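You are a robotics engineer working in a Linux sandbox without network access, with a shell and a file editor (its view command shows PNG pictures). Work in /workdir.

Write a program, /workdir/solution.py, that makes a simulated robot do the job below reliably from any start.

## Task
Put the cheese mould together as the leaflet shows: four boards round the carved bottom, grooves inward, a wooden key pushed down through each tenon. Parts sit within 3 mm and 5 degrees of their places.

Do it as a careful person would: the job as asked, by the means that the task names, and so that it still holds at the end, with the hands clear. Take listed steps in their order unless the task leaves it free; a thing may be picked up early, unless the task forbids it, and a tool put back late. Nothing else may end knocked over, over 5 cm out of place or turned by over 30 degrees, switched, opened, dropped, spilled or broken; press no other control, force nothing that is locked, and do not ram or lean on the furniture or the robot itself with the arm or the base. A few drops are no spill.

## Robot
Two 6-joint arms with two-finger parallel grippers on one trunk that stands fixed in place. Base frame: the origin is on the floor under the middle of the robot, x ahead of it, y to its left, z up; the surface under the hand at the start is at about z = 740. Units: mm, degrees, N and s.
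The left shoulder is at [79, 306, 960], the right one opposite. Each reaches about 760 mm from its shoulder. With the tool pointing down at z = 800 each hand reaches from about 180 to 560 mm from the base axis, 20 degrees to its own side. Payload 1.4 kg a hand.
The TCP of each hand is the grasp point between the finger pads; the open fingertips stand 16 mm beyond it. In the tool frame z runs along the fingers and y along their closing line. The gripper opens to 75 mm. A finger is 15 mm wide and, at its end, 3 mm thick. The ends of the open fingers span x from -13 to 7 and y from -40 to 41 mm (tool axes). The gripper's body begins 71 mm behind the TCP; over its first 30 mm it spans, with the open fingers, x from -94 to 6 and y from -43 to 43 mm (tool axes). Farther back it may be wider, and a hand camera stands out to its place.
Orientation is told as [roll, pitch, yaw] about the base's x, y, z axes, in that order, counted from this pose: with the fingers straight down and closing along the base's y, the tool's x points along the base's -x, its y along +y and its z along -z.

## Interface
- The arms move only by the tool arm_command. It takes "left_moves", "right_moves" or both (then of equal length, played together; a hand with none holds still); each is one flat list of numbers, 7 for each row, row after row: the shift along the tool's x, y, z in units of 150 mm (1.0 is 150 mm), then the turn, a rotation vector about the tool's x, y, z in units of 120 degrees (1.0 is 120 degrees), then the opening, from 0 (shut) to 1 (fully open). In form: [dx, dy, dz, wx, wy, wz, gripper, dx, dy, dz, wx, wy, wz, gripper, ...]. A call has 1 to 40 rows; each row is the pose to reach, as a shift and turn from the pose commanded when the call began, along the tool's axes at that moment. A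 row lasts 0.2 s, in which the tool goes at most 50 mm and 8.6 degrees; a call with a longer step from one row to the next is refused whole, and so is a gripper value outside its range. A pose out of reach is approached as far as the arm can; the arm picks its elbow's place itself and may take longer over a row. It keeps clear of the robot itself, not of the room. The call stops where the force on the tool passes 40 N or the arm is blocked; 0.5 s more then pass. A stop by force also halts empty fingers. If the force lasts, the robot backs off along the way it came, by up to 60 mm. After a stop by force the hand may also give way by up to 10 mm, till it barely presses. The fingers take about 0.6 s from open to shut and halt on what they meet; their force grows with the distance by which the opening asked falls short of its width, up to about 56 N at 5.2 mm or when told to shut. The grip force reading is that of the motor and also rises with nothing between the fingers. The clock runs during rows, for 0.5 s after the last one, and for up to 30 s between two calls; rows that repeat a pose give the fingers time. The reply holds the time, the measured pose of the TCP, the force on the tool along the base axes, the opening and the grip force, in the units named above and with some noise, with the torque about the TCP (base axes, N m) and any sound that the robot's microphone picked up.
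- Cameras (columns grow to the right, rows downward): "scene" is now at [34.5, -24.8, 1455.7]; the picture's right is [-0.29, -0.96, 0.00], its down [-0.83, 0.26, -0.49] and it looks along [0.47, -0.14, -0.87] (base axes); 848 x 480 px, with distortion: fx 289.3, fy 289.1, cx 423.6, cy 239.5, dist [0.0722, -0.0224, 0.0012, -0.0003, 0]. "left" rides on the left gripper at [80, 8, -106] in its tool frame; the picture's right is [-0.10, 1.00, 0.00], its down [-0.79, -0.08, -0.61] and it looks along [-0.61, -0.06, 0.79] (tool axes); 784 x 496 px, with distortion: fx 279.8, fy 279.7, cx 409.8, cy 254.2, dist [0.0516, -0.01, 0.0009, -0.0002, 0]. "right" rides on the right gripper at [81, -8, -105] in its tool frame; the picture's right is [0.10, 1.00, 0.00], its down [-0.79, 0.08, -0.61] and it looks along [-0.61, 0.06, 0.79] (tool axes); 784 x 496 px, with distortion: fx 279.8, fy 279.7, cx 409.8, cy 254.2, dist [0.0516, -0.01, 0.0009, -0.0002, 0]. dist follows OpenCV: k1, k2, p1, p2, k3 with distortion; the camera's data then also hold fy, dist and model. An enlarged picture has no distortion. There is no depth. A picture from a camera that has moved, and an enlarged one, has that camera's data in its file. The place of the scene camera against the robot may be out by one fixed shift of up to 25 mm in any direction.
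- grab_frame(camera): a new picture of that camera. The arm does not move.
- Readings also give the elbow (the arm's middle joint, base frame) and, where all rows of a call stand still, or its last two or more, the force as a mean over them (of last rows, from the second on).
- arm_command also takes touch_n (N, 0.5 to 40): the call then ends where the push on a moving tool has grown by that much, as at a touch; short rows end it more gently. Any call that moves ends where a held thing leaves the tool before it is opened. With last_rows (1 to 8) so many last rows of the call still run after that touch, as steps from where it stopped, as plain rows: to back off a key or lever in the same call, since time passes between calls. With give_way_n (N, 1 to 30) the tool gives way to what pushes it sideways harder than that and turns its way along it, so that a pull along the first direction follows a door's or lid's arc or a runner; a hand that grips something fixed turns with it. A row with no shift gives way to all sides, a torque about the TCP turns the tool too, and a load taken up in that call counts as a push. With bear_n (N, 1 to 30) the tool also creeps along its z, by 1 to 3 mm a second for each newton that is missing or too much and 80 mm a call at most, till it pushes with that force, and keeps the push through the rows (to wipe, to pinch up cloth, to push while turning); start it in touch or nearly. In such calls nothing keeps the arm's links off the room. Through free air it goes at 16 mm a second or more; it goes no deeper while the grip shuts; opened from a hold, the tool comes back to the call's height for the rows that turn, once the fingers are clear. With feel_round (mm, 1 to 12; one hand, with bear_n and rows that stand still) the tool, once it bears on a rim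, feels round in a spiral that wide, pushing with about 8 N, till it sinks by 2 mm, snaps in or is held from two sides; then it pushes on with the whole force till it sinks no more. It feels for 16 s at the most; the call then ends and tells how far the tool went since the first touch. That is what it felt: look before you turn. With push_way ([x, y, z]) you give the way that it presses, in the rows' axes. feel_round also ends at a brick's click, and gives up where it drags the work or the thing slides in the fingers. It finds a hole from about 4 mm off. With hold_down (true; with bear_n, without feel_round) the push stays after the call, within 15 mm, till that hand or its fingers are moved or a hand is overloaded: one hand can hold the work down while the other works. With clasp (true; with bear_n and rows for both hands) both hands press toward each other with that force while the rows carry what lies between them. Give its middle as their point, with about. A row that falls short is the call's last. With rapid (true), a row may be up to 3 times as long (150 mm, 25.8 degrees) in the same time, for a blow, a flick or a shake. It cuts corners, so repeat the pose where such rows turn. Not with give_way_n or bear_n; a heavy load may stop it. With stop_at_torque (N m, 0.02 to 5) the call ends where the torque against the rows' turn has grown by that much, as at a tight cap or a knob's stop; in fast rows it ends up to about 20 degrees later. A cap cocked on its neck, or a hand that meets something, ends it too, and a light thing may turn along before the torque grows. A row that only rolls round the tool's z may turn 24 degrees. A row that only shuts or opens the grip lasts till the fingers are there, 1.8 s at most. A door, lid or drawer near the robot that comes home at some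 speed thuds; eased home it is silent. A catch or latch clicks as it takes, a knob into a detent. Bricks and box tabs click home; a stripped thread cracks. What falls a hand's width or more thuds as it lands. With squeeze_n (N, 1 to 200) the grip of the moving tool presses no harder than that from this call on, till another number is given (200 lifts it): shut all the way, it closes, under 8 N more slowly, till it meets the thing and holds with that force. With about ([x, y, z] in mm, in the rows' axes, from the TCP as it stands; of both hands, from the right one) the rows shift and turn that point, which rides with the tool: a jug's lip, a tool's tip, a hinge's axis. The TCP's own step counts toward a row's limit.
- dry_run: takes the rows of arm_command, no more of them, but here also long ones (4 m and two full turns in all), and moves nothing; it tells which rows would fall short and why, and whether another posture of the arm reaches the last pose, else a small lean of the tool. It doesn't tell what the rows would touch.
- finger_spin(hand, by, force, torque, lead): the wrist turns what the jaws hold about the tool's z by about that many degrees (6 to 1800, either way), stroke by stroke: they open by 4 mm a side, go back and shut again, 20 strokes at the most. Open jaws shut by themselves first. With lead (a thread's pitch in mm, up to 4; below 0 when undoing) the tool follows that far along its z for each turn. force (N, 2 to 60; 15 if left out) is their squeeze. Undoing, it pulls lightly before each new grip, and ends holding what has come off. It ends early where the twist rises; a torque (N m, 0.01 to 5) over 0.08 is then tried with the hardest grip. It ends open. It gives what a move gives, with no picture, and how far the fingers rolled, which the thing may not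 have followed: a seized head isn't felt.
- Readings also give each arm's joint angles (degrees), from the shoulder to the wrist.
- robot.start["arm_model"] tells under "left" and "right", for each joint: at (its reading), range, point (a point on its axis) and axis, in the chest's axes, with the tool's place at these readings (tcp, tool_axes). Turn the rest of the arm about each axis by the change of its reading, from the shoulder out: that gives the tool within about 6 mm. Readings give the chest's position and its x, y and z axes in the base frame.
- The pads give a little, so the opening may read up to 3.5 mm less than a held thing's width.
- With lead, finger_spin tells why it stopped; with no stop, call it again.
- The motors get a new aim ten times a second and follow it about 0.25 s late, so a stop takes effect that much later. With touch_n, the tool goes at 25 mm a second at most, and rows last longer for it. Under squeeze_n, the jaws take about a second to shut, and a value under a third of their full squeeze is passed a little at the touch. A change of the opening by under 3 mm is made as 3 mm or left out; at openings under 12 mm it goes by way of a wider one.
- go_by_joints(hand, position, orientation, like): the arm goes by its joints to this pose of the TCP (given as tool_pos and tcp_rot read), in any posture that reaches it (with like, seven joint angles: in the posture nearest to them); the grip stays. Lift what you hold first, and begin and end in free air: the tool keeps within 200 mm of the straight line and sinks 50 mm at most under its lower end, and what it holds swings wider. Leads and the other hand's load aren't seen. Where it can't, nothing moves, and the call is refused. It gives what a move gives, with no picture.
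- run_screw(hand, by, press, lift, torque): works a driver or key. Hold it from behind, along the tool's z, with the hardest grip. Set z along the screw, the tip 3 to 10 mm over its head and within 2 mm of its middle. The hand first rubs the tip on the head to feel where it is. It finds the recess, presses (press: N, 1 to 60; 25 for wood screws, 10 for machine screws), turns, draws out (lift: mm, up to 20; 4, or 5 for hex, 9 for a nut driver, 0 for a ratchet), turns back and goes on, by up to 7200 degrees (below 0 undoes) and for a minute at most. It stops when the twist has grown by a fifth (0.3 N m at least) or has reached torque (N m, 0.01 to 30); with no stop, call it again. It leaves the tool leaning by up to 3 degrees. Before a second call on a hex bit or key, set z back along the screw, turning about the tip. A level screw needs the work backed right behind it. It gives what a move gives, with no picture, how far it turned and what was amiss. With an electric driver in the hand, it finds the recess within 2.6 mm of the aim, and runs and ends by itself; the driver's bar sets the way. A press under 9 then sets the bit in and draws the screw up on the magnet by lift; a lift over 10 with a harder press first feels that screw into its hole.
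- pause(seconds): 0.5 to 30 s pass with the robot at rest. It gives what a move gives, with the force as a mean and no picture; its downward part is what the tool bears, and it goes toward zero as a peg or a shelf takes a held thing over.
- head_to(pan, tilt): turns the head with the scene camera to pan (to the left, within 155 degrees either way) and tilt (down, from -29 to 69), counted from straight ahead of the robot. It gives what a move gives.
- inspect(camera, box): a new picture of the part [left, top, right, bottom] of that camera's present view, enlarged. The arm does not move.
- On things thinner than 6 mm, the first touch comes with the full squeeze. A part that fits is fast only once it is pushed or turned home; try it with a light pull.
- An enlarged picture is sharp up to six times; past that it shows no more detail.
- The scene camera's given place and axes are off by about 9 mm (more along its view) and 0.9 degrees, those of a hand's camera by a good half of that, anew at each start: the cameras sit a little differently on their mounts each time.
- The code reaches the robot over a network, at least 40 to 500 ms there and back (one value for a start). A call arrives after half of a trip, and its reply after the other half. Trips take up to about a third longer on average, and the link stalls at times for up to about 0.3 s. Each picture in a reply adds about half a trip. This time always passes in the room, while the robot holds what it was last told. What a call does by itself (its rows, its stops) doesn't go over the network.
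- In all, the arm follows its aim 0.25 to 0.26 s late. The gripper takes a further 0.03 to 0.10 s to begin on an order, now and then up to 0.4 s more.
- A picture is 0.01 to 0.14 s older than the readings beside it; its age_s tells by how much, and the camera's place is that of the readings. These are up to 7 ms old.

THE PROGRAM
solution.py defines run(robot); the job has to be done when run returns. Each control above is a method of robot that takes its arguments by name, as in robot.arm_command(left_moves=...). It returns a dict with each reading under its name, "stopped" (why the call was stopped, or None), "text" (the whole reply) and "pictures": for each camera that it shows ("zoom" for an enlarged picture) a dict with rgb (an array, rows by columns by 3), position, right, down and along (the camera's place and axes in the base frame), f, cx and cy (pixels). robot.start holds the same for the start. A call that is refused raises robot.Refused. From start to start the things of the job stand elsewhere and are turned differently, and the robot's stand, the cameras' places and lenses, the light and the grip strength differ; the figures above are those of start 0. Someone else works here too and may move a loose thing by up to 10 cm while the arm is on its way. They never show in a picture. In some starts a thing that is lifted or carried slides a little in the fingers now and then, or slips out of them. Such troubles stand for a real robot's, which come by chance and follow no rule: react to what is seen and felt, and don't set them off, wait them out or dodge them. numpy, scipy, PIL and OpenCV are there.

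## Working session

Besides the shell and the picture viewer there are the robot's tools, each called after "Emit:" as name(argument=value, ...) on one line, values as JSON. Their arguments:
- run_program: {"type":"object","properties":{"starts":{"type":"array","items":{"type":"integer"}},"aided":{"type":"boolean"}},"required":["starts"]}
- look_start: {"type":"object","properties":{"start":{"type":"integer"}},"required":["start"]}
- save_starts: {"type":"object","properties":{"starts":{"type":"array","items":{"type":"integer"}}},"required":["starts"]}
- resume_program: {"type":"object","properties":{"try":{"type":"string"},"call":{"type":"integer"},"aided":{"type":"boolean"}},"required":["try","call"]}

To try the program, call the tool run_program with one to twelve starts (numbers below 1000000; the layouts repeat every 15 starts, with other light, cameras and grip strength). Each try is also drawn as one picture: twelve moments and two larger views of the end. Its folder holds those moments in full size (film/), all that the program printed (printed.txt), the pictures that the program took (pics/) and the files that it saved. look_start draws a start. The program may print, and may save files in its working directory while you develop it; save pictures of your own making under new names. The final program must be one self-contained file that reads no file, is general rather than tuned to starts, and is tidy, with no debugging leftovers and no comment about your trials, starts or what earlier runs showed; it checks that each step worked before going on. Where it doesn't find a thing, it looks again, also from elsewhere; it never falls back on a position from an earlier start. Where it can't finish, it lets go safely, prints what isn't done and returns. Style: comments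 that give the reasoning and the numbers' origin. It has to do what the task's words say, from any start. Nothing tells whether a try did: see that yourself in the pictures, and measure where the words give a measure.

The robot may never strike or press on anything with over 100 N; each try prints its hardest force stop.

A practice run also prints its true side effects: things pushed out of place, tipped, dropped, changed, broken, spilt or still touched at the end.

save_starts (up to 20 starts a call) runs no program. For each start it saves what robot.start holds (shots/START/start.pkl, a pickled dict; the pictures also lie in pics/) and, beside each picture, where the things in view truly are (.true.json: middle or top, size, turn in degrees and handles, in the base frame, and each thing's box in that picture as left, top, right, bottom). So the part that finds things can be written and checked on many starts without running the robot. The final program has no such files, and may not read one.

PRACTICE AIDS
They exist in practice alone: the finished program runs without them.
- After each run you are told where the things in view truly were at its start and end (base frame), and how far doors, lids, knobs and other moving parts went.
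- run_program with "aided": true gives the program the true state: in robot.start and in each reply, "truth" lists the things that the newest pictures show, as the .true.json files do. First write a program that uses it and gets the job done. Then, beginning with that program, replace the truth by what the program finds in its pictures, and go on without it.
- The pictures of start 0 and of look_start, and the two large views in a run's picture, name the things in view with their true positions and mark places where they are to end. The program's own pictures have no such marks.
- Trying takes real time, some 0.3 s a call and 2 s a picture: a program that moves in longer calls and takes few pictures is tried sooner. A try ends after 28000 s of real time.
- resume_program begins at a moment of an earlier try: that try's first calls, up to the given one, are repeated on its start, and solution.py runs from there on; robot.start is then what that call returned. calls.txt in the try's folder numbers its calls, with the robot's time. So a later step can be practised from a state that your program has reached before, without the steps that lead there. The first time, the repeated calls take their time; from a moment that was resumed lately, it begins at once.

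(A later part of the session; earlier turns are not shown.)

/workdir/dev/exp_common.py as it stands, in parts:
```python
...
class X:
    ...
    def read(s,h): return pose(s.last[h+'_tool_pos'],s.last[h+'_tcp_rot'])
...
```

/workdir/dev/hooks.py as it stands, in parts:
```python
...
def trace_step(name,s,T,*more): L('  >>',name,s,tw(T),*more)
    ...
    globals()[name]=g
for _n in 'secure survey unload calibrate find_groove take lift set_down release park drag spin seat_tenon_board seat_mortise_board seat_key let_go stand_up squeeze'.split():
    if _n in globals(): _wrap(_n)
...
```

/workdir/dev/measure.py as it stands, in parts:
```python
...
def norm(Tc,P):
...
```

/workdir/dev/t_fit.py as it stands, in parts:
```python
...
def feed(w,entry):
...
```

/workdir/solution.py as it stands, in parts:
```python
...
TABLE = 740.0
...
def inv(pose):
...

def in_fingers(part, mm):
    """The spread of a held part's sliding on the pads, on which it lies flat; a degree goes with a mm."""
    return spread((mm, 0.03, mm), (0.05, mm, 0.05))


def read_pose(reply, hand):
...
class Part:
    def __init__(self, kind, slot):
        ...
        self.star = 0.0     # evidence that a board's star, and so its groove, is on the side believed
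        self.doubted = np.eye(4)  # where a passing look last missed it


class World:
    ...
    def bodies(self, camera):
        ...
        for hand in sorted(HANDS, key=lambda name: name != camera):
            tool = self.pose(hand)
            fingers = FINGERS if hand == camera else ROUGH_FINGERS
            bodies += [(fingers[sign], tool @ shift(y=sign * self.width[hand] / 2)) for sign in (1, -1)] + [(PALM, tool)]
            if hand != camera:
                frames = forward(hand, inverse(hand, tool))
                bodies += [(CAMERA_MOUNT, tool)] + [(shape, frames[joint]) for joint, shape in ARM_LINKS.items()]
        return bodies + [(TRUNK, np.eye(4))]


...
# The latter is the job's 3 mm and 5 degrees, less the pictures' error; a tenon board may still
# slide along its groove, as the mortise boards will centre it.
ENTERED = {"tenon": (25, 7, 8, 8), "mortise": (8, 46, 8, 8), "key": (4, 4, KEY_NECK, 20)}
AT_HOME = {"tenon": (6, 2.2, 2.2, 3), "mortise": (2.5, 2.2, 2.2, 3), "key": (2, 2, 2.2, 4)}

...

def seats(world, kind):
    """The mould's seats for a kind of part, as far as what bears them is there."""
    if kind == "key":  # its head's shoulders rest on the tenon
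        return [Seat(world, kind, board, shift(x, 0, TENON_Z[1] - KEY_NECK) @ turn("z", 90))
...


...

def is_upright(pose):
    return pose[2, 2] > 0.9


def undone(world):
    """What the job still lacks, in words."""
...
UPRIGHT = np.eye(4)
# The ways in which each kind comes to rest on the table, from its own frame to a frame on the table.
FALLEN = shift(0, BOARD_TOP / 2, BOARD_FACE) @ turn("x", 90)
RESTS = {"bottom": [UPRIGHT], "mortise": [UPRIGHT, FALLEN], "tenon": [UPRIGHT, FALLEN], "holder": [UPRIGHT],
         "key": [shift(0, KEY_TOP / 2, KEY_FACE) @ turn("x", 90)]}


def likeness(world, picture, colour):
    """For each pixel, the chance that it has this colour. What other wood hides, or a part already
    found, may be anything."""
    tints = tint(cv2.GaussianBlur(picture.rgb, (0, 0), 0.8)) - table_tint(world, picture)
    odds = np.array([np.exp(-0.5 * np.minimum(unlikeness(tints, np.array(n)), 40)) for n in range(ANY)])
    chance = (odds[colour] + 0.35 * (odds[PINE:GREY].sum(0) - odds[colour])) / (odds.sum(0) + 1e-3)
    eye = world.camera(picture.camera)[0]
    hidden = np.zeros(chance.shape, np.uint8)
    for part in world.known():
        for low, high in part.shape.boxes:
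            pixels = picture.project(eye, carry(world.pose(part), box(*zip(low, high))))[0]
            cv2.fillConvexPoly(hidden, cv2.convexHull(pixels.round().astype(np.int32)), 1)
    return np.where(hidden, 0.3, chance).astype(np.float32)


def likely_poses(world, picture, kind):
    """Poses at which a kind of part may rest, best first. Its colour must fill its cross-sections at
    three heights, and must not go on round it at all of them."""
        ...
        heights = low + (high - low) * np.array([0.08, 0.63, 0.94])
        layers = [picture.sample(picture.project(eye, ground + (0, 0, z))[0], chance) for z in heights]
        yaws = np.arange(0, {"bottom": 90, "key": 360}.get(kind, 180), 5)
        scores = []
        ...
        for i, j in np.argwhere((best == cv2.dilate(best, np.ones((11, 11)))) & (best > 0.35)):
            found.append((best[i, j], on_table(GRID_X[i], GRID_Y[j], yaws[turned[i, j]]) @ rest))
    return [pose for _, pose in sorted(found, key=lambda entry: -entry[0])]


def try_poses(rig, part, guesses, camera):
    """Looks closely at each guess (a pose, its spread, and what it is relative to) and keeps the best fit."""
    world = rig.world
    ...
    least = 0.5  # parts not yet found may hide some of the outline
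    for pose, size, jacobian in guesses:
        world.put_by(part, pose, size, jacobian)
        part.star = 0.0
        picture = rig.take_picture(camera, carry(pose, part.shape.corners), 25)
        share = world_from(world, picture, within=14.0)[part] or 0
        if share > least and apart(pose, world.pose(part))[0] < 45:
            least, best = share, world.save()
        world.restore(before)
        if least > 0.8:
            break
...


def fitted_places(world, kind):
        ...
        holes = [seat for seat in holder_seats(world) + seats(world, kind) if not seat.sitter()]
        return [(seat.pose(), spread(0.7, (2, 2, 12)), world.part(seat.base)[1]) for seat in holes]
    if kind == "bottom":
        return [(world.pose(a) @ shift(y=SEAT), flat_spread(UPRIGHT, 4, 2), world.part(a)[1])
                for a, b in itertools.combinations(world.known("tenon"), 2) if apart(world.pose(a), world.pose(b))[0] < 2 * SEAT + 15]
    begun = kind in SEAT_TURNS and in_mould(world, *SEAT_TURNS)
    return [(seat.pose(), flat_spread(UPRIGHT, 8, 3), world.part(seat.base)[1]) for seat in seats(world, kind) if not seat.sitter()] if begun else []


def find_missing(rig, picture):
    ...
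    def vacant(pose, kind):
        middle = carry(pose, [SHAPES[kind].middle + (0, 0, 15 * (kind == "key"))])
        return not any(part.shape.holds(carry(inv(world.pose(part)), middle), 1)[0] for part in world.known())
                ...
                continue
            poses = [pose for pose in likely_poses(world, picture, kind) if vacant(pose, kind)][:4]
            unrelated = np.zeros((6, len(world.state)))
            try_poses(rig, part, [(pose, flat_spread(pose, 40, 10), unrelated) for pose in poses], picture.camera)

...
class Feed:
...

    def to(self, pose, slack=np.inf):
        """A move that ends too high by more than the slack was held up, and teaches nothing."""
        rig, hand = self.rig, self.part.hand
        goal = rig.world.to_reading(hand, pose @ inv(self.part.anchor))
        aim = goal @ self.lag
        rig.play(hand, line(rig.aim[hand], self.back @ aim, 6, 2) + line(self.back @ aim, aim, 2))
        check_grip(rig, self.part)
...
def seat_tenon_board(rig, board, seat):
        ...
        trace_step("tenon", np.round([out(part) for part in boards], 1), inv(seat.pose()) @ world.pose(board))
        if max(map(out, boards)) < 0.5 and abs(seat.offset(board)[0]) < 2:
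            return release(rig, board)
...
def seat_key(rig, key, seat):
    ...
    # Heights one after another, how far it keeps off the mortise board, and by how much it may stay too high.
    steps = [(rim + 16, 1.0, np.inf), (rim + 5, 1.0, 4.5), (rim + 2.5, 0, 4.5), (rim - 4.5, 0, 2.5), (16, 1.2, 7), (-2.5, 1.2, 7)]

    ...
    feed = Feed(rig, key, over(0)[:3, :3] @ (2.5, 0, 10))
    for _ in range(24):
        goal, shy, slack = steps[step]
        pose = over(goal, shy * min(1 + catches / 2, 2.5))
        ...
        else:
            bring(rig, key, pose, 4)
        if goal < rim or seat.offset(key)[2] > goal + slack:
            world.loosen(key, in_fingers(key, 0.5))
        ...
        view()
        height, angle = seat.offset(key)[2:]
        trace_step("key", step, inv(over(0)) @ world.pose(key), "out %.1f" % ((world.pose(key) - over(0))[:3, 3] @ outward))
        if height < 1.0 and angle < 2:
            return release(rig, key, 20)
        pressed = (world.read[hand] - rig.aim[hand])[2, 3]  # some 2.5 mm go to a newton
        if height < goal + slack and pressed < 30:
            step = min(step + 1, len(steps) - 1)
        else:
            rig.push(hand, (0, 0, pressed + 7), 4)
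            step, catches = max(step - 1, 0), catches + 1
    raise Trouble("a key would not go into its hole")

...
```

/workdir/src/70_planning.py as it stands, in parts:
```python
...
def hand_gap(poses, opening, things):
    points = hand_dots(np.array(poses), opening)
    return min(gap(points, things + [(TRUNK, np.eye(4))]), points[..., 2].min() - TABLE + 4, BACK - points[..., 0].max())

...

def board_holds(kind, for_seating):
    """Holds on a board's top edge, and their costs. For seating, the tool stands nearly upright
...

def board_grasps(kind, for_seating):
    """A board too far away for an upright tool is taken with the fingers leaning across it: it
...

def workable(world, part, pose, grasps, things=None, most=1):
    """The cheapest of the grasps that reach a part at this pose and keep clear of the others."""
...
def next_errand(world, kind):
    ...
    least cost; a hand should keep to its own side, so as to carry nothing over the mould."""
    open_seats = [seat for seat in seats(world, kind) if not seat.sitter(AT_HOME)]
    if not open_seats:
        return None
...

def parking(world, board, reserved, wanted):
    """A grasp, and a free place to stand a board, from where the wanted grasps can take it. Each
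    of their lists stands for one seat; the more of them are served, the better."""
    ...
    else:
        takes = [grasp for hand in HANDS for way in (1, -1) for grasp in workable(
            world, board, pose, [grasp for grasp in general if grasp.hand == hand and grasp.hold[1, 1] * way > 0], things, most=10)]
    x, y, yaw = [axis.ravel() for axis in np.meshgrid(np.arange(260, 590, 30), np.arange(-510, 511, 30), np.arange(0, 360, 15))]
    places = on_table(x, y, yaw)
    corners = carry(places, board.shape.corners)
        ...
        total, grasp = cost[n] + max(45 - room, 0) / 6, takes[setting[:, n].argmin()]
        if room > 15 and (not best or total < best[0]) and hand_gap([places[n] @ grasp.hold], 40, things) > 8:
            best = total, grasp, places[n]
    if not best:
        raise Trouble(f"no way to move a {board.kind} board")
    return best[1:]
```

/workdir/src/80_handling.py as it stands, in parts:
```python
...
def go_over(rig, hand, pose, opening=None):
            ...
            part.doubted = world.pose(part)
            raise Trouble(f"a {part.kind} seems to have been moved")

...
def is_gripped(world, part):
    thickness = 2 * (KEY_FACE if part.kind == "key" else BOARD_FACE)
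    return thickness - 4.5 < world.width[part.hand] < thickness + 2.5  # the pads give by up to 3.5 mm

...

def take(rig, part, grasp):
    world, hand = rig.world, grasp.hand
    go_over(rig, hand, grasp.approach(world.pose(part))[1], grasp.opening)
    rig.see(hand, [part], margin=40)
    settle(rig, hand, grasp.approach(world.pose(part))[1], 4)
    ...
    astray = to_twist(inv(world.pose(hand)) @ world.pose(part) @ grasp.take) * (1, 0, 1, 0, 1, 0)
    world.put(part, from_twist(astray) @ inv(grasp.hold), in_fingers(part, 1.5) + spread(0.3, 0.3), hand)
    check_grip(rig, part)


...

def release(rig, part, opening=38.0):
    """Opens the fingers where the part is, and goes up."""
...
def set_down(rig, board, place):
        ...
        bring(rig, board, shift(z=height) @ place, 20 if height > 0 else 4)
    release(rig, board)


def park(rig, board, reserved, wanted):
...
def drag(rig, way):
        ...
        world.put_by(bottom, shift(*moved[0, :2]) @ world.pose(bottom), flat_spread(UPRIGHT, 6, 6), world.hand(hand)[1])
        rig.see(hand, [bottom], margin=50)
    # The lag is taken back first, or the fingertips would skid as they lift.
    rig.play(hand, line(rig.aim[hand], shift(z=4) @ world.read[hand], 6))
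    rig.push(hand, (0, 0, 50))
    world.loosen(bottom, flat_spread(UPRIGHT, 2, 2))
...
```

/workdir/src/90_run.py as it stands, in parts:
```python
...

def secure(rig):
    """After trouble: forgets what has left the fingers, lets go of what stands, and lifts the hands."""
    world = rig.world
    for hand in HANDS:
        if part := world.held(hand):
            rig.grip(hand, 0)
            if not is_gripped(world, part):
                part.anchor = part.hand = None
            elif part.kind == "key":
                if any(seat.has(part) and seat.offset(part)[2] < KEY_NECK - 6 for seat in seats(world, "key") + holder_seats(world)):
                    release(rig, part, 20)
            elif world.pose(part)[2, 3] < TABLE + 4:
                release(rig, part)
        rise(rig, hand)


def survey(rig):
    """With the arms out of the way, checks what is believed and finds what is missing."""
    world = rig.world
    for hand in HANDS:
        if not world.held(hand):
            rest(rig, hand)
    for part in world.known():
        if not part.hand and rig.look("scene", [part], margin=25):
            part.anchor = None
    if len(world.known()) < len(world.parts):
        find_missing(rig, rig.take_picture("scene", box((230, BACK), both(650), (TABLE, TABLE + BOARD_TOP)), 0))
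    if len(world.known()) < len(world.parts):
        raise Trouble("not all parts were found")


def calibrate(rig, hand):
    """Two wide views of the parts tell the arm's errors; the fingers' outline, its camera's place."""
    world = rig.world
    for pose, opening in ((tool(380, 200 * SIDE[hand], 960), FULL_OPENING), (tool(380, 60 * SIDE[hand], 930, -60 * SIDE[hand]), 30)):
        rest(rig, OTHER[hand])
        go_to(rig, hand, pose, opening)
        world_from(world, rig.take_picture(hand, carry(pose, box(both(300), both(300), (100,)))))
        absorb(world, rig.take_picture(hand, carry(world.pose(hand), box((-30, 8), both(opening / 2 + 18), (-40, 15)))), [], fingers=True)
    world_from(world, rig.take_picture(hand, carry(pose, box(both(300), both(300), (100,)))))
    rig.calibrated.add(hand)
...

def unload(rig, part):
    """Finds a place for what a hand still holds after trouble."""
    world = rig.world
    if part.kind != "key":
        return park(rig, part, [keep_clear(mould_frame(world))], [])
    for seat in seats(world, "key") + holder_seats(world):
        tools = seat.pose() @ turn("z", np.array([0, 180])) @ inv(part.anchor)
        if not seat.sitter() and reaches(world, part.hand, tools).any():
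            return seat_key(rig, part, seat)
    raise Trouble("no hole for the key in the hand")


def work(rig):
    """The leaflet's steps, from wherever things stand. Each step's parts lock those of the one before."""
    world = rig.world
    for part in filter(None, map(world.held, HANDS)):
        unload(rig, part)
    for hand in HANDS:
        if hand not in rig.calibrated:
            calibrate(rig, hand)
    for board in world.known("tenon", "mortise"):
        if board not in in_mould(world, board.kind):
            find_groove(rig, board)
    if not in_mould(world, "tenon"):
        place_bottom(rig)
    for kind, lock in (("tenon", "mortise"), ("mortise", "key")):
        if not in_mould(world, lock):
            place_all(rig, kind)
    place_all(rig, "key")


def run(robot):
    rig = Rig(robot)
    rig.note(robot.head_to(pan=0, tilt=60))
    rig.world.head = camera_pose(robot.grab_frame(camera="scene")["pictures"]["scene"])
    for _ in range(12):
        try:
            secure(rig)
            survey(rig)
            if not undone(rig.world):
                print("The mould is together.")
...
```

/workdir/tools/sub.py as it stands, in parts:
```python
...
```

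View /workdir/pics/s.png

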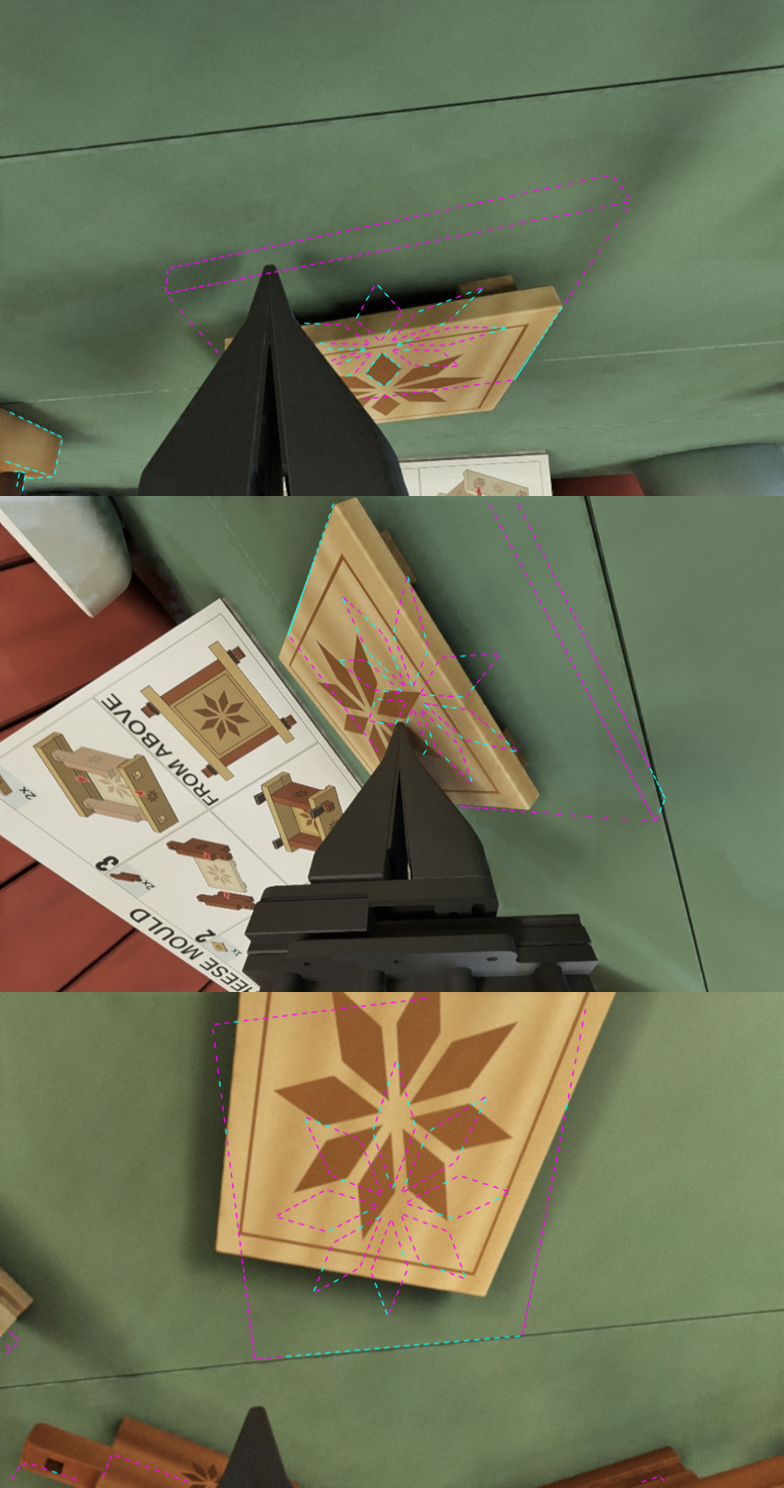

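```bash
cd /workdir; cp -r src /tmp/src_023; python3 - <<'E'
exec(open('/workdir/tools/sub.py').read())
# ---- world
sub(30,'''def in_fingers(part, mm):
    """The spread of a held part's sliding on the pads, on which it lies flat; a degree goes with a mm."""
    return spread((mm, 0.03, mm), (0.05, mm, 0.05))
''','''def in_fingers(part, mm):
    """The spread of a held part's sliding on the pads, on which it lies flat; a degree goes with a mm."""
    closing = abs(part.anchor[1, :3]) > 0.6
    return spread(np.where(closing, 0.03, mm), np.where(closing, mm, 0.05))
''')
sub(30,'''        self.doubted =''','''        self.snug = False   # whether a mortise board has been pushed home
        self.doubted =''')
sub(30,'''            tool = self.pose(hand)
            fingers = FINGERS if hand == camera else ROUGH_FINGERS
            bodies += [(fingers[sign], tool @ shift(y=sign * self.width[hand] / 2)) for sign in (1, -1)] + [(PALM, tool)]
            if hand != camera:
                frames = forward(hand, inverse(hand, tool))
                bodies += [(CAMERA_MOUNT, tool)] + [(shape, frames[joint]) for joint, shape in ARM_LINKS.items()]
''','''            tool = self.pose(hand)
            if hand == camera:
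                bodies += hand_bodies(tool, self.width[hand], FINGERS)[:-1]
            else:
                frames = forward(hand, inverse(hand, tool))
                bodies += hand_bodies(tool, self.width[hand], ROUGH_FINGERS)
                bodies += [(shape, frames[joint]) for joint, shape in ARM_LINKS.items()]
''')
s=open('/workdir/src/20_shapes.py').read()
s+='''

def hand_bodies(pose, opening, fingers):
    return [(fingers[sign], pose @ shift(y=sign * opening / 2)) for sign in (1, -1)] + [(PALM, pose), (CAMERA_MOUNT, pose)]
'''
open('/workdir/src/20_shapes.py','w').write(s)
# ---- mould
sub(55,'"key": (2, 2, 2.2, 4)}','"key": (2, 2, 3.5, 4)}')
sub(55,'''slide along its groove, as the mortise boards will centre it.''','''slide along its groove, as the mortise boards will centre it. A key's height is seen only to 2 mm,
# but nothing can hold it up by less than 12.''')
sub(55,'''

def seats(world, kind):''','''
    def is_done(self):
        part = self.sitter(AT_HOME)
        return bool(part) and (part.snug or self.kind != "mortise")


def seats(world, kind):''')
sub(55,'''def is_upright(pose):
    return pose[2, 2] > 0.9


''','')
# ---- finding
sub(60,'''# The ways in which each kind comes to rest on the table, from its own frame to a frame on the table.
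FALLEN = shift(0, BOARD_TOP / 2, BOARD_FACE) @ turn("x", 90)
RESTS = {"bottom": [UPRIGHT], "mortise": [UPRIGHT, FALLEN], "tenon": [UPRIGHT, FALLEN], "holder": [UPRIGHT],
         "key": [shift(0, KEY_TOP / 2, KEY_FACE) @ turn("x", 90)]}
''','''# The ways in which each kind comes to rest on the table, from its own frame to a frame on the table.
FLAT_BOARD = shift(0, BOARD_TOP / 2, BOARD_FACE) @ turn("x", 90)
FLAT_KEY = shift(0, KEY_TOP / 2, KEY_FACE) @ turn("x", 90)
RESTS = {"bottom": [UPRIGHT], "mortise": [UPRIGHT, FLAT_BOARD], "tenon": [UPRIGHT, FLAT_BOARD], "holder": [UPRIGHT], "key": [FLAT_KEY]}


def lying(kind):
    """A board or key flat on either face."""
    return [RESTS[kind][-1] @ turn("z", way) for way in (0, 180)]


def rest_of(part):
    """The way in which a part rests, or would if the hand that holds it pointed down."""
    up = part.anchor[2, :3] * (-1 if part.hand else 1)
    return max([UPRIGHT, *lying(part.kind)], key=lambda rest: rest[2, :3] @ up)


def is_flat(part):
    return rest_of(part)[2, 2] < 0.5
''')
sub(60,'''        layers = [picture.sample(picture.project(eye, ground + (0, 0, z))[0], chance) for z in heights]
''','''        places = [picture.project(eye, ground + (0, 0, z))[0] for z in heights]
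        layers = [np.where(picture.inside(pixels), picture.sample(pixels, chance), np.float32(0.3)) for pixels in places]
''')
sub(60,'''            found.append((best[i, j], on_table(GRID_X[i], GRID_Y[j], yaws[turned[i, j]]) @ rest))
    return [pose for _, pose in sorted(found, key=lambda entry: -entry[0])]
''','''            # A flat board's outline hardly tells which edge is its top, or which face is up.
            alike = [turn("z", way) @ face for way in (0, 180) for face in lying(kind)] if rest is FLAT_BOARD else [rest]
            found.append((best[i, j], on_table(GRID_X[i], GRID_Y[j], yaws[turned[i, j]]) @ alike))
    return [poses for _, poses in sorted(found, key=lambda entry: -entry[0])]
''')
sub(60,'''    """Poses at which a kind of part may rest, best first. Its colour''','''    """Groups of like poses at which a kind of part may rest, best first. Its colour''')
sub(60,'''    """Looks closely at each guess (a pose, its spread, and what it is relative to) and keeps the best fit."""''',
'''    """Looks closely at each guess (like poses, their spread, and what they are relative to) and keeps the best fit."""''')
sub(60,'''    for pose, size, jacobian in guesses:
        world.put_by(part, pose, size, jacobian)
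        part.star = 0.0
        picture = rig.take_picture(camera, carry(pose, part.shape.corners), 25)
        share = world_from(world, picture, within=14.0)[part] or 0
        if share > least and apart(pose, world.pose(part))[0] < 45:
            least, best = share, world.save()
        world.restore(before)
''','''    for poses, size, jacobian in guesses:
        picture = rig.take_picture(camera, carry(poses[0], part.shape.corners), 25)
        for pose in poses:
            world.put_by(part, pose, size, jacobian)
            part.star = 0.0
            share = world_from(world, picture, within=14.0)[part] or 0
            if share > least and apart(pose, world.pose(part))[0] < 45:
                least, best = share, world.save()
            world.restore(before)
''')
sub(60,'[(seat.pose(), spread(0.7','[([seat.pose()], spread(0.7')
sub(60,'[(world.pose(a) @ shift(y=SEAT), flat','[([world.pose(a) @ shift(y=SEAT)], flat')
sub(60,'[(seat.pose(), flat_spread(UPRIGHT, 8, 3)','[([seat.pose()], flat_spread(UPRIGHT, 8, 3)')
sub(60,'''SHAPES[kind].middle + (0, 0, 15 * (kind == "key"))])''','''SHAPES[kind].middle])''')
sub(60,'''            poses = [pose for pose in likely_poses(world, picture, kind) if vacant(pose, kind)][:4]
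''','''            groups = [poses for poses in likely_poses(world, picture, kind) if vacant(poses[0], kind)][:4]
''')
sub(60,'[(pose, flat_spread(pose, 40, 10), unrelated) for pose in poses]','[(poses, flat_spread(poses[0], 40, 10), unrelated) for poses in groups]')
# ---- planning
sub(70,'''    return min(gap(points, things + [(TRUNK, np.eye(4))]), points[..., 2].min() - TABLE + 4, BACK - points[..., 0].max())''',
'''    lowest = points[..., -len(BODY_DOTS):, 2].min()  # the fingertips may touch the table
    return min(gap(points, things + [(TRUNK, np.eye(4))]), lowest - TABLE, BACK - points[..., 0].max())''')
sub(70,'''def workable(''','''def flat_grasps(kind):
    """A part that lies flat is taken across its width, with the fingertips all but on the table: a
    key by its shank, a board off its middle, so that there is room for the other hand."""
    spots = [shift(y=16) @ turn("z", way) @ shift(-7, 0, 0.5) for way in both(90)] if kind == "key" else \\
            [turn("z", way) @ shift(38, 0, 2.5) for way in (0, 180)]
    return [Grasp(hand, hold, hold, 24 if kind == "key" else FULL_OPENING, abs(pitch) / 12)
            for hand, rest, spot, pitch in itertools.product(HANDS, lying(kind), spots, (0, 12, 24, 36, -12))
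            for hold in [inv(rest) @ spot @ turn("y", -pitch) @ DOWN @ shift(*-FINGERTIP)]]


def meeting(world, kind, grasp):
    """Where a part that is held flat can be passed to the other hand, which takes it as if it stood:
    its pose in the air and that hand's grasp, or None. Each hand leans halfway, to its own side."""
    x, y, yaw, tilt = [axis.ravel() for axis in np.meshgrid((400, 440, 480), (-60, 0, 60), np.arange(0, 360, 10), (35, 45, 55, -35, -45, -55))]
    poses = shift(x, y, HOVER + 20) @ turn("z", yaw) @ turn("x", tilt)
    pointing = (poses @ grasp.hold)[:, :3, 2]
    poses = poses[(pointing[:, 2] < -0.3) & (pointing[:, 1] * SIDE[grasp.hand] < -0.4)]
    spot, opening = (shift(z=KEY_GRIP), 30) if kind == "key" else (shift(-20, 0, BOARD_GRIP), 40)
    best = 2 * LEEWAY, None
    for hold in turn("z", np.array([0, 180])) @ spot @ DOWN:
        second = Grasp(OTHER[grasp.hand], hold, hold, opening, 0)
        spare = np.min([spare_angle(world, each.hand, poses @ each.hold @ shift(z=-back))
                        for each in (grasp, second) for back in (0, 80)], 0)
        if spare.max() > best[0] and gap(hand_dots(hold, opening), hand_bodies(grasp.hold, grasp.opening, FINGERS)) > 10:
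            best = spare.max(), (poses[spare.argmax()], second)
    return best[1]


def workable(''')
sub(70,'if not seat.sitter(AT_HOME)]\n    if not open','if not seat.is_done()]\n    if not open')
s=open('/workdir/src/70_planning.py').read()
a=s.index('def parking(')
t=s[a:].replace('board.kind} board','part.kind}').replace('to stand a board','to put a part').replace('board_grasps','BG').replace('board','part').replace('BG','board_grasps')
t=t.replace('''    general = board_grasps(part.kind, for_seating=False)
''','').replace('''    else:
        takes =''','''    else:
        general = flat_grasps(part.kind) if is_flat(part) else board_grasps(part.kind, for_seating=False)
        takes =''').replace('and grasp.hold[1, 1] * way > 0]','and (pose @ grasp.hold)[:2, 1] @ across * way > 0]').replace('''        takes = [grasp for hand in HANDS''','''        across = (pose @ general[0].hold)[:2, 1]
        takes = [grasp for hand in HANDS''').replace('places = on_table(x, y, yaw)','places = on_table(x, y, yaw) @ rest_of(part)').replace('grasp.hold], 40, things)','grasp.hold], grasp.opening, things)').replace('inv(part.anchor), 0, 0)','inv(part.anchor), wide_open(part), 0)')
open('/workdir/src/70_planning.py','w').write(s[:a]+t)
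sub(70,'''def board_holds(''','''def width_held(part):
    closing = abs(part.anchor[1, :3]).argmax()
    return ((8.0, 2 * KEY_FACE) if part.kind == "key" else (2 * BOARD_END, 2 * BOARD_FACE, BOARD_TOP))[closing]


def wide_open(part):
    """The opening that lets a held part go."""
    return min(width_held(part) + (13 if part.kind == "key" else 20), FULL_OPENING)


def board_holds(''')
# ---- handling
sub(80,'''    thickness = 2 * (KEY_FACE if part.kind == "key" else BOARD_FACE)
    return thickness - 4.5 < world.width[part.hand] < thickness + 2.5''','''    return -4.5 < world.width[part.hand] - width_held(part) < 2.5''')
sub(80,'''def take(rig, part, grasp):
    world, hand = rig.world, grasp.hand
    go_over(rig, hand, grasp.approach(world.pose(part))[1], grasp.opening)
    rig.see''','''def close_on(rig, part, grasp):
    """Moves in on a part, looking at it on the way, and grips it."""
    world, hand = rig.world, grasp.hand
    rig.see''')
sub(80,'''    world.put(part, from_twist(astray) @ inv(grasp.hold), in_fingers(part, 1.5) + spread(0.3, 0.3), hand)
    check_grip(rig, part)
''','''    world.put(part, from_twist(astray) @ inv(grasp.hold), spread(0.3, 0.3), hand)
    world.loosen(part, in_fingers(part, 1.8))
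    part.snug = False
    check_grip(rig, part)


def take(rig, part, grasp):
    go_over(rig, grasp.hand, grasp.approach(rig.world.pose(part))[1], grasp.opening)
    close_on(rig, part, grasp)
''')
s=open('/workdir/src/80_handling.py').read()
a=s.index('def release('); b=s.index('PRESS = ')
s=s[:a]+'''def withdraw(rig, hand, opening):
    """Opens the fingers and draws them straight back. What the arm is pushing with is taken back
    first, or the hand would spring aside, and a finger would drag the part along."""
    strain = (rig.aim[hand] - rig.world.read[hand])[:3, 3]
    if np.linalg.norm(strain) > 5.5:
        rig.push(hand, strain * (4.5 / np.linalg.norm(strain) - 1))
    rig.grip(hand, opening)
    rig.play(hand, line(rig.aim[hand], rig.aim[hand] @ shift(z=-50), 15))


def release(rig, part):
    """Lets go of a part that stands on the table or in a hole."""
    world, hand, opening, rest = rig.world, part.hand, wide_open(part), rest_of(part)
    pose, jacobian = world.part(part)
    if part.kind == "key" and not is_flat(part):
        world.put_by(part, pose, spread(1.5, 3), jacobian)
    else:
        ground = pose @ inv(rest)
        world.put_by(part, on_table(*ground[:2, 3], yaw_of(ground)) @ rest, flat_spread(rest, 1.5, 1), jacobian)
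    withdraw(rig, hand, opening)
    rig.see(hand, [part], margin=30)


def bring(rig, part, pose, step=20.0):
    rig.move(part.hand, pose @ inv(part.anchor), step)


def set_down(rig, part, place):
    go_over(rig, part.hand, place @ inv(part.anchor))
    for height in (50, 8, -2):
        rig.look(part.hand, [part], margin=50)
        check_grip(rig, part)
        bring(rig, part, shift(z=height) @ place, 20 if height > 0 else 4)
    release(rig, part)


def park(rig, part, reserved, wanted):
    grasp, place = parking(rig.world, part, reserved, wanted)
    if not part.hand:
        take(rig, part, grasp)
        lift(rig, part)
    set_down(rig, part, place)


def hand_over(rig, part, pose, grasp):
    """The part is held out at this pose, and the other hand takes it with this grasp."""
    world, giver, hold, opening = rig.world, part.hand, part.anchor, wide_open(part)
    go_to(rig, giver, pose @ inv(hold))
    rig.see(giver, [part], margin=20)
    go_to(rig, grasp.hand, world.pose(part) @ grasp.take @ shift(z=-80), grasp.opening)
    try:
        close_on(rig, part, grasp)
    except Trouble:
        world.put(part, hold, spread(2, 2), giver)
        withdraw(rig, grasp.hand, grasp.opening)
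        raise
    withdraw(rig, giver, opening)
    rig.see(grasp.hand, [part], margin=20)


'''+s[b:]
open('/workdir/src/80_handling.py','w').write(s)
sub(80,'''        rig.see(hand, [bottom], margin=50)
    # The lag''','''        rig.see(hand, [bottom], margin=50)
        if np.linalg.norm(carry(inv(world.pose(bottom)) @ world.pose(hand), [FINGERTIP])[0, :2]) > 25:
            break  # the fingertips are skidding, and had better be set on anew
    # The lag''')
# ---- seating
sub(85,'''    def to(self, pose, slack=np.inf):
        """A move that ends too high by more than the slack was held up, and teaches nothing."""
        rig, hand = self.rig, self.part.hand
        goal = rig.world.to_reading(hand, pose @ inv(self.part.anchor))
        aim = goal @ self.lag
''','''    def reading(self, pose):
        return self.rig.world.to_reading(self.part.hand, pose @ inv(self.part.anchor))

    def to(self, pose, slack=np.inf):
        """A move that ends too high by more than the slack was held up, and teaches nothing."""
        rig, hand, goal = self.rig, self.part.hand, self.reading(pose)
        aim = goal @ self.lag
''')
sub(85,'abs(seat.offset(board)[0]) < 2:','abs(seat.offset(board)[0]) < 3.5:')
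sub(85,'''            break
    release(rig, board)
''','''            break
    board.snug = True
    release(rig, board)
''')
sub(85,'(16, 1.2, 7), (-2.5, 1.2, 7)]','(15, 1.2, 6), (-5, 1.2, 8.5)]')
sub(85,'''            bring(rig, key, pose, 4)
''','''            rig.play(hand, line(rig.aim[hand], feed.reading(pose) @ feed.lag, 4))
''')
sub(85,'''    for _ in range(24):
        goal, shy''','''    while catches < 7:
        goal, shy''')
sub(85,'''        height, angle = seat.offset(key)[2:]
        trace_step("key", step''','''        trace_step("key", step''')
sub(85,'''        if height < 1.0 and angle < 2:
            return release(rig, key, 20)
        pressed = (world.read[hand] - rig.aim[hand])[2, 3]  # some 2.5 mm go to a newton
        if height < goal + slack and pressed < 30:
            step = min(step + 1, len(steps) - 1)
        else:
            rig.push(hand, (0, 0, pressed + 7), 4)
            step, catches = max(step - 1, 0), catches + 1
    raise''','''        if seat.offset(key)[2] > goal + slack:
            rig.push(hand, (0, 0, (world.read[hand] - rig.aim[hand])[2, 3] + 7), 4)
            step, catches = step - 1, catches + 1
        elif (step := step + 1) == len(steps):
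            return release(rig, key)
    # The mortise board may stand over the hole.
    min(world.known("mortise"), key=lambda board: apart(world.pose(board), over(0))[0]).snug = False
    raise''')
# ---- run
s=open('/workdir/src/90_run.py').read()
a=s.index('def secure('); b=s.index('def calibrate(')
s=s[:a]+'''def secure(rig):
    """After trouble: forgets what has left the fingers, lets go of what stands, and lifts the hands."""
    world = rig.world
    for hand in HANDS:
        if part := world.held(hand):
            rig.grip(hand, 0)
            holes = seats(world, "key") + holder_seats(world) if part.kind == "key" else []
            if not is_gripped(world, part):
                part.anchor = part.hand = None
            elif ((world.pose(part) @ inv(rest_of(part)))[2, 3] < TABLE + 4
                  or any(hole.has(part) and hole.offset(part)[2] < KEY_NECK - 6 for hole in holes)):
                release(rig, part)
        rise(rig, hand)


def survey(rig):
    """With the arms out of the way, checks what is believed and finds what is missing. What the
    scene camera cannot see, the hands look for from other sides."""
    world = rig.world
    free = [hand for hand in HANDS if not world.held(hand)]
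    for hand in free:
        rest(rig, hand)
    for part in world.known():
        if not part.hand and rig.look("scene", [part], margin=25):
            part.anchor = None
    views = [(hand, tool(x, y * SIDE[hand], 1000, heading * SIDE[hand]))
             for x, y, heading in ((400, 130, -50), (430, 400, 0), (480, 220, -100), (330, 50, -30)) for hand in free]
    for camera, view in [("scene", None)] + views:
        if len(world.known()) == len(world.parts):
            return
        if camera in HANDS:
            rest(rig, OTHER[camera])
            go_to(rig, camera, view, FULL_OPENING)
        picture = rig.take_picture(camera, box((230, BACK), both(650), (TABLE, TABLE + BOARD_TOP)), 0)
        if camera in HANDS and world.known():
            world_from(world, picture)
        find_missing(rig, picture)
    if missing := [part.kind for part in world.parts if part.anchor is None]:
        raise Trouble("not found: " + ", ".join(missing))


'''+s[b:]
a=s.index('def unload(')
s=s[:a]+'''def unload(rig, part):
    """Finds a place for what a hand holds: for a key, a hole in the mould if that is ready, or in a holder."""
    world = rig.world
    if part.kind == "key" and not is_flat(part):
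        ready = all(seat.is_done() for seat in seats(world, "mortise"))
        for seat in seats(world, "key") * ready + holder_seats(world):
            tools = seat.pose() @ turn("z", np.array([0, 180])) @ inv(part.anchor)
            if not seat.sitter() and reaches(world, part.hand, tools).any():
                return seat_key(rig, part, seat)
    park(rig, part, [keep_clear(mould_frame(world))], [])


def stand_up(rig, part):
    """No one hand can set a fallen part upright without its body meeting the table, so the part is
    passed from hand to hand. If it lies the wrong way for that, it is first laid elsewhere."""
    world = rig.world
    grasps = [grasp for grasp in flat_grasps(part.kind) if meeting(world, part.kind, grasp)]
    for _ in range(3):
        for grasp in workable(world, part, world.pose(part), grasps):
            take(rig, part, grasp)
            lift(rig, part)
            hand_over(rig, part, *meeting(world, part.kind, grasp))
            return unload(rig, part)
        park(rig, part, [keep_clear(mould_frame(world))], [grasps])
    raise Trouble(f"a fallen {part.kind} could not be stood up")


def work(rig):
    """The leaflet's steps, from wherever things stand."""
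    world = rig.world
    for part in filter(None, map(world.held, HANDS)):
        unload(rig, part)
    for hand in HANDS:
        if hand not in rig.calibrated:
            calibrate(rig, hand)
    for part in filter(is_flat, world.known("tenon", "mortise", "key")):
        stand_up(rig, part)
    for board in world.known("tenon", "mortise"):
        if board not in in_mould(world, board.kind):
            find_groove(rig, board)
    if not in_mould(world, "tenon"):
        place_bottom(rig)
    if not in_mould(world, "mortise"):  # these lock the tenon boards
        place_all(rig, "tenon")
    place_all(rig, "mortise")
    place_all(rig, "key")


def give_up(rig):
    """Puts down what is still in a hand, on a free spot or else straight below, and clears the hands."""
    world = rig.world
    for hand in HANDS:
        with contextlib.suppress(Trouble):
            secure(rig)
            if world.held(hand):
                park(rig, world.held(hand), [], [])
        if part := world.held(hand):
            with contextlib.suppress(Trouble):
                rig.push(hand, (0, 0, TABLE - carry(world.pose(part), part.shape.corners)[:, 2].min()), 6)
            withdraw(rig, hand, wide_open(part))
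            part.anchor = part.hand = None
        with contextlib.suppress(Trouble):
            rest(rig, hand)


def run(robot):
    rig = Rig(robot)
    rig.note(robot.head_to(pan=0, tilt=60))
    rig.world.head = camera_pose(robot.grab_frame(camera="scene")["pictures"]["scene"])
    for rounds_left in range(14, -1, -1):
        try:
            secure(rig)
            survey(rig)
            if not undone(rig.world):
                print("The mould is together.")
                return
            if rounds_left:
                work(rig)
        except Trouble as trouble:
            print(f"Looking again: {trouble}.")
    give_up(rig)
    print("Not in place:", ", ".join(undone(rig.world)))
'''
open('/workdir/src/90_run.py','w').write(s)
E
sed -n '/^def parking/,$p' src/70_planning.py; grep -n "in_fingers" src/*.py | cut -c1-150; sed -i 's/let_go stand_up squeeze/give_up stand_up hand_over/' dev/hooks.py; sh tools/dev.sh; python3 -m pyflakes solution.py 2>&1 | head
```

```text
def parking(world, part, reserved, wanted):
    """A grasp, and a free place to put a part, from where the wanted grasps can take it. Each
    of their lists stands for one seat; the more of them are served, the better."""
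    things, pose = obstacles(world, [part]), world.pose(part)
    if part.hand:
        takes = [Grasp(part.hand, inv(part.anchor), inv(part.anchor), wide_open(part), 0)]
    else:
        general = flat_grasps(part.kind) if is_flat(part) else board_grasps(part.kind, for_seating=False)
        across = (pose @ general[0].hold)[:2, 1]
        takes = [grasp for hand in HANDS for way in (1, -1) for grasp in workable(
            world, part, pose, [grasp for grasp in general if grasp.hand == hand and (pose @ grasp.hold)[:2, 1] @ across * way > 0], things, most=10)]
    x, y, yaw = [axis.ravel() for axis in np.meshgrid(np.arange(260, 590, 30), np.arange(-510, 511, 30), np.arange(0, 360, 15))]
    places = on_table(x, y, yaw) @ rest_of(part)
    corners = carry(places, part.shape.corners)
    aside = corners[..., 1] - np.mean([world.pose(holder)[1, 3] for holder in world.known("holder")])  # from the table's middle
    places = places[(corners[..., 0].min(1) > 215) & (corners[..., 0].max(1) < 650) & (abs(aside).max(1) < 520)]
    setting = cheapest(world, places, [replace(grasp, take=grasp.hold) for grasp in takes])
    places, setting = places[setting.min(0) < np.inf], setting[:, setting.min(0) < np.inf]
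    cost = setting.min(0) + np.linalg.norm(places[:, :2, 3] - pose[:2, 3], axis=1) / 200
    for grasps in filter(None, wanted):
        # A place that serves no wanted grasp is still a gain if it is nearer to the hand that is wanted.
        away = np.min([np.linalg.norm(places[:, :2, 3] - arm_base(grasp.hand)[:2], axis=1) for grasp in grasps], 0)
        direct = cheapest(world, places, [grasp for grasp in grasps if grasp.cost < 3.5]).min(0)
        cost += np.minimum(direct, 6 + np.maximum(away, 400) / 25) / len(wanted)
    best = None
    for n in np.argsort(cost):
        if best and cost[n] > best[0]:
            break
        room = gap(carry(places[n], PART_DOTS[part.kind][::3]), things + reserved)
        total, grasp = cost[n] + max(45 - room, 0) / 6, takes[setting[:, n].argmin()]
        if room > 15 and (not best or total < best[0]) and hand_gap([places[n] @ grasp.hold], grasp.opening, things) > 8:
            best = total, grasp, places[n]
    if not best:
        raise Trouble(f"no way to move a {part.kind}")
    return best[1:]
src/30_world.py:22:def in_fingers(part, mm):
src/40_seeing.py:256:            world.loosen(part, in_fingers(part, mm) if part.hand else flat_spread(part.anchor, mm, 0.8 * mm))
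src/80_handling.py:20:        rig.world.loosen(load, in_fingers(load, 1.5))
src/80_handling.py:73:    world.loosen(part, in_fingers(part, 1.8))
src/85_seating.py:184:            world.loosen(key, in_fingers(key, 0.5))
2146 lines
python3.13: No module named pyflakes
```

```bash
cd /workdir; ls; ls src dev tools; wc -l src/*; ls runs 2>/dev/null | tail -5
```

```text
dev
pics
runs
shots
solution.py
src
start0
tools
dev:
a_lag.py
a_lag2.py
ba0.pkl
ba1.pkl
ck.py
draw.py
exp_common.py
exp_lag.py
exp_survey.py
exp_swing.py
hooks.py
keystat.py
lib.py
measure.py
plot.py
replay.py
resume.txt
sil.py
sil2.py
t_agree.py
t_agree2.py
t_find.py
t_fit.py
t_plan.py
t_stray.py
t_trunk.py

src:
10_geometry.py
20_shapes.py
30_world.py
40_seeing.py
50_rig.py
55_mould.py
60_finding.py
70_planning.py
80_handling.py
85_seating.py
90_run.py

tools:
build.py
dev.sh
sheet.py
steps.sh
sub.py
   141 src/10_geometry.py
   167 src/20_shapes.py
   188 src/30_world.py
   264 src/40_seeing.py
   160 src/50_rig.py
    76 src/55_mould.py
   120 src/60_finding.py
   344 src/70_planning.py
   193 src/80_handling.py
   198 src/85_seating.py
   195 src/90_run.py
  2046 total
023_start82
023_start84
023_start85
023_start86
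023_start87
```

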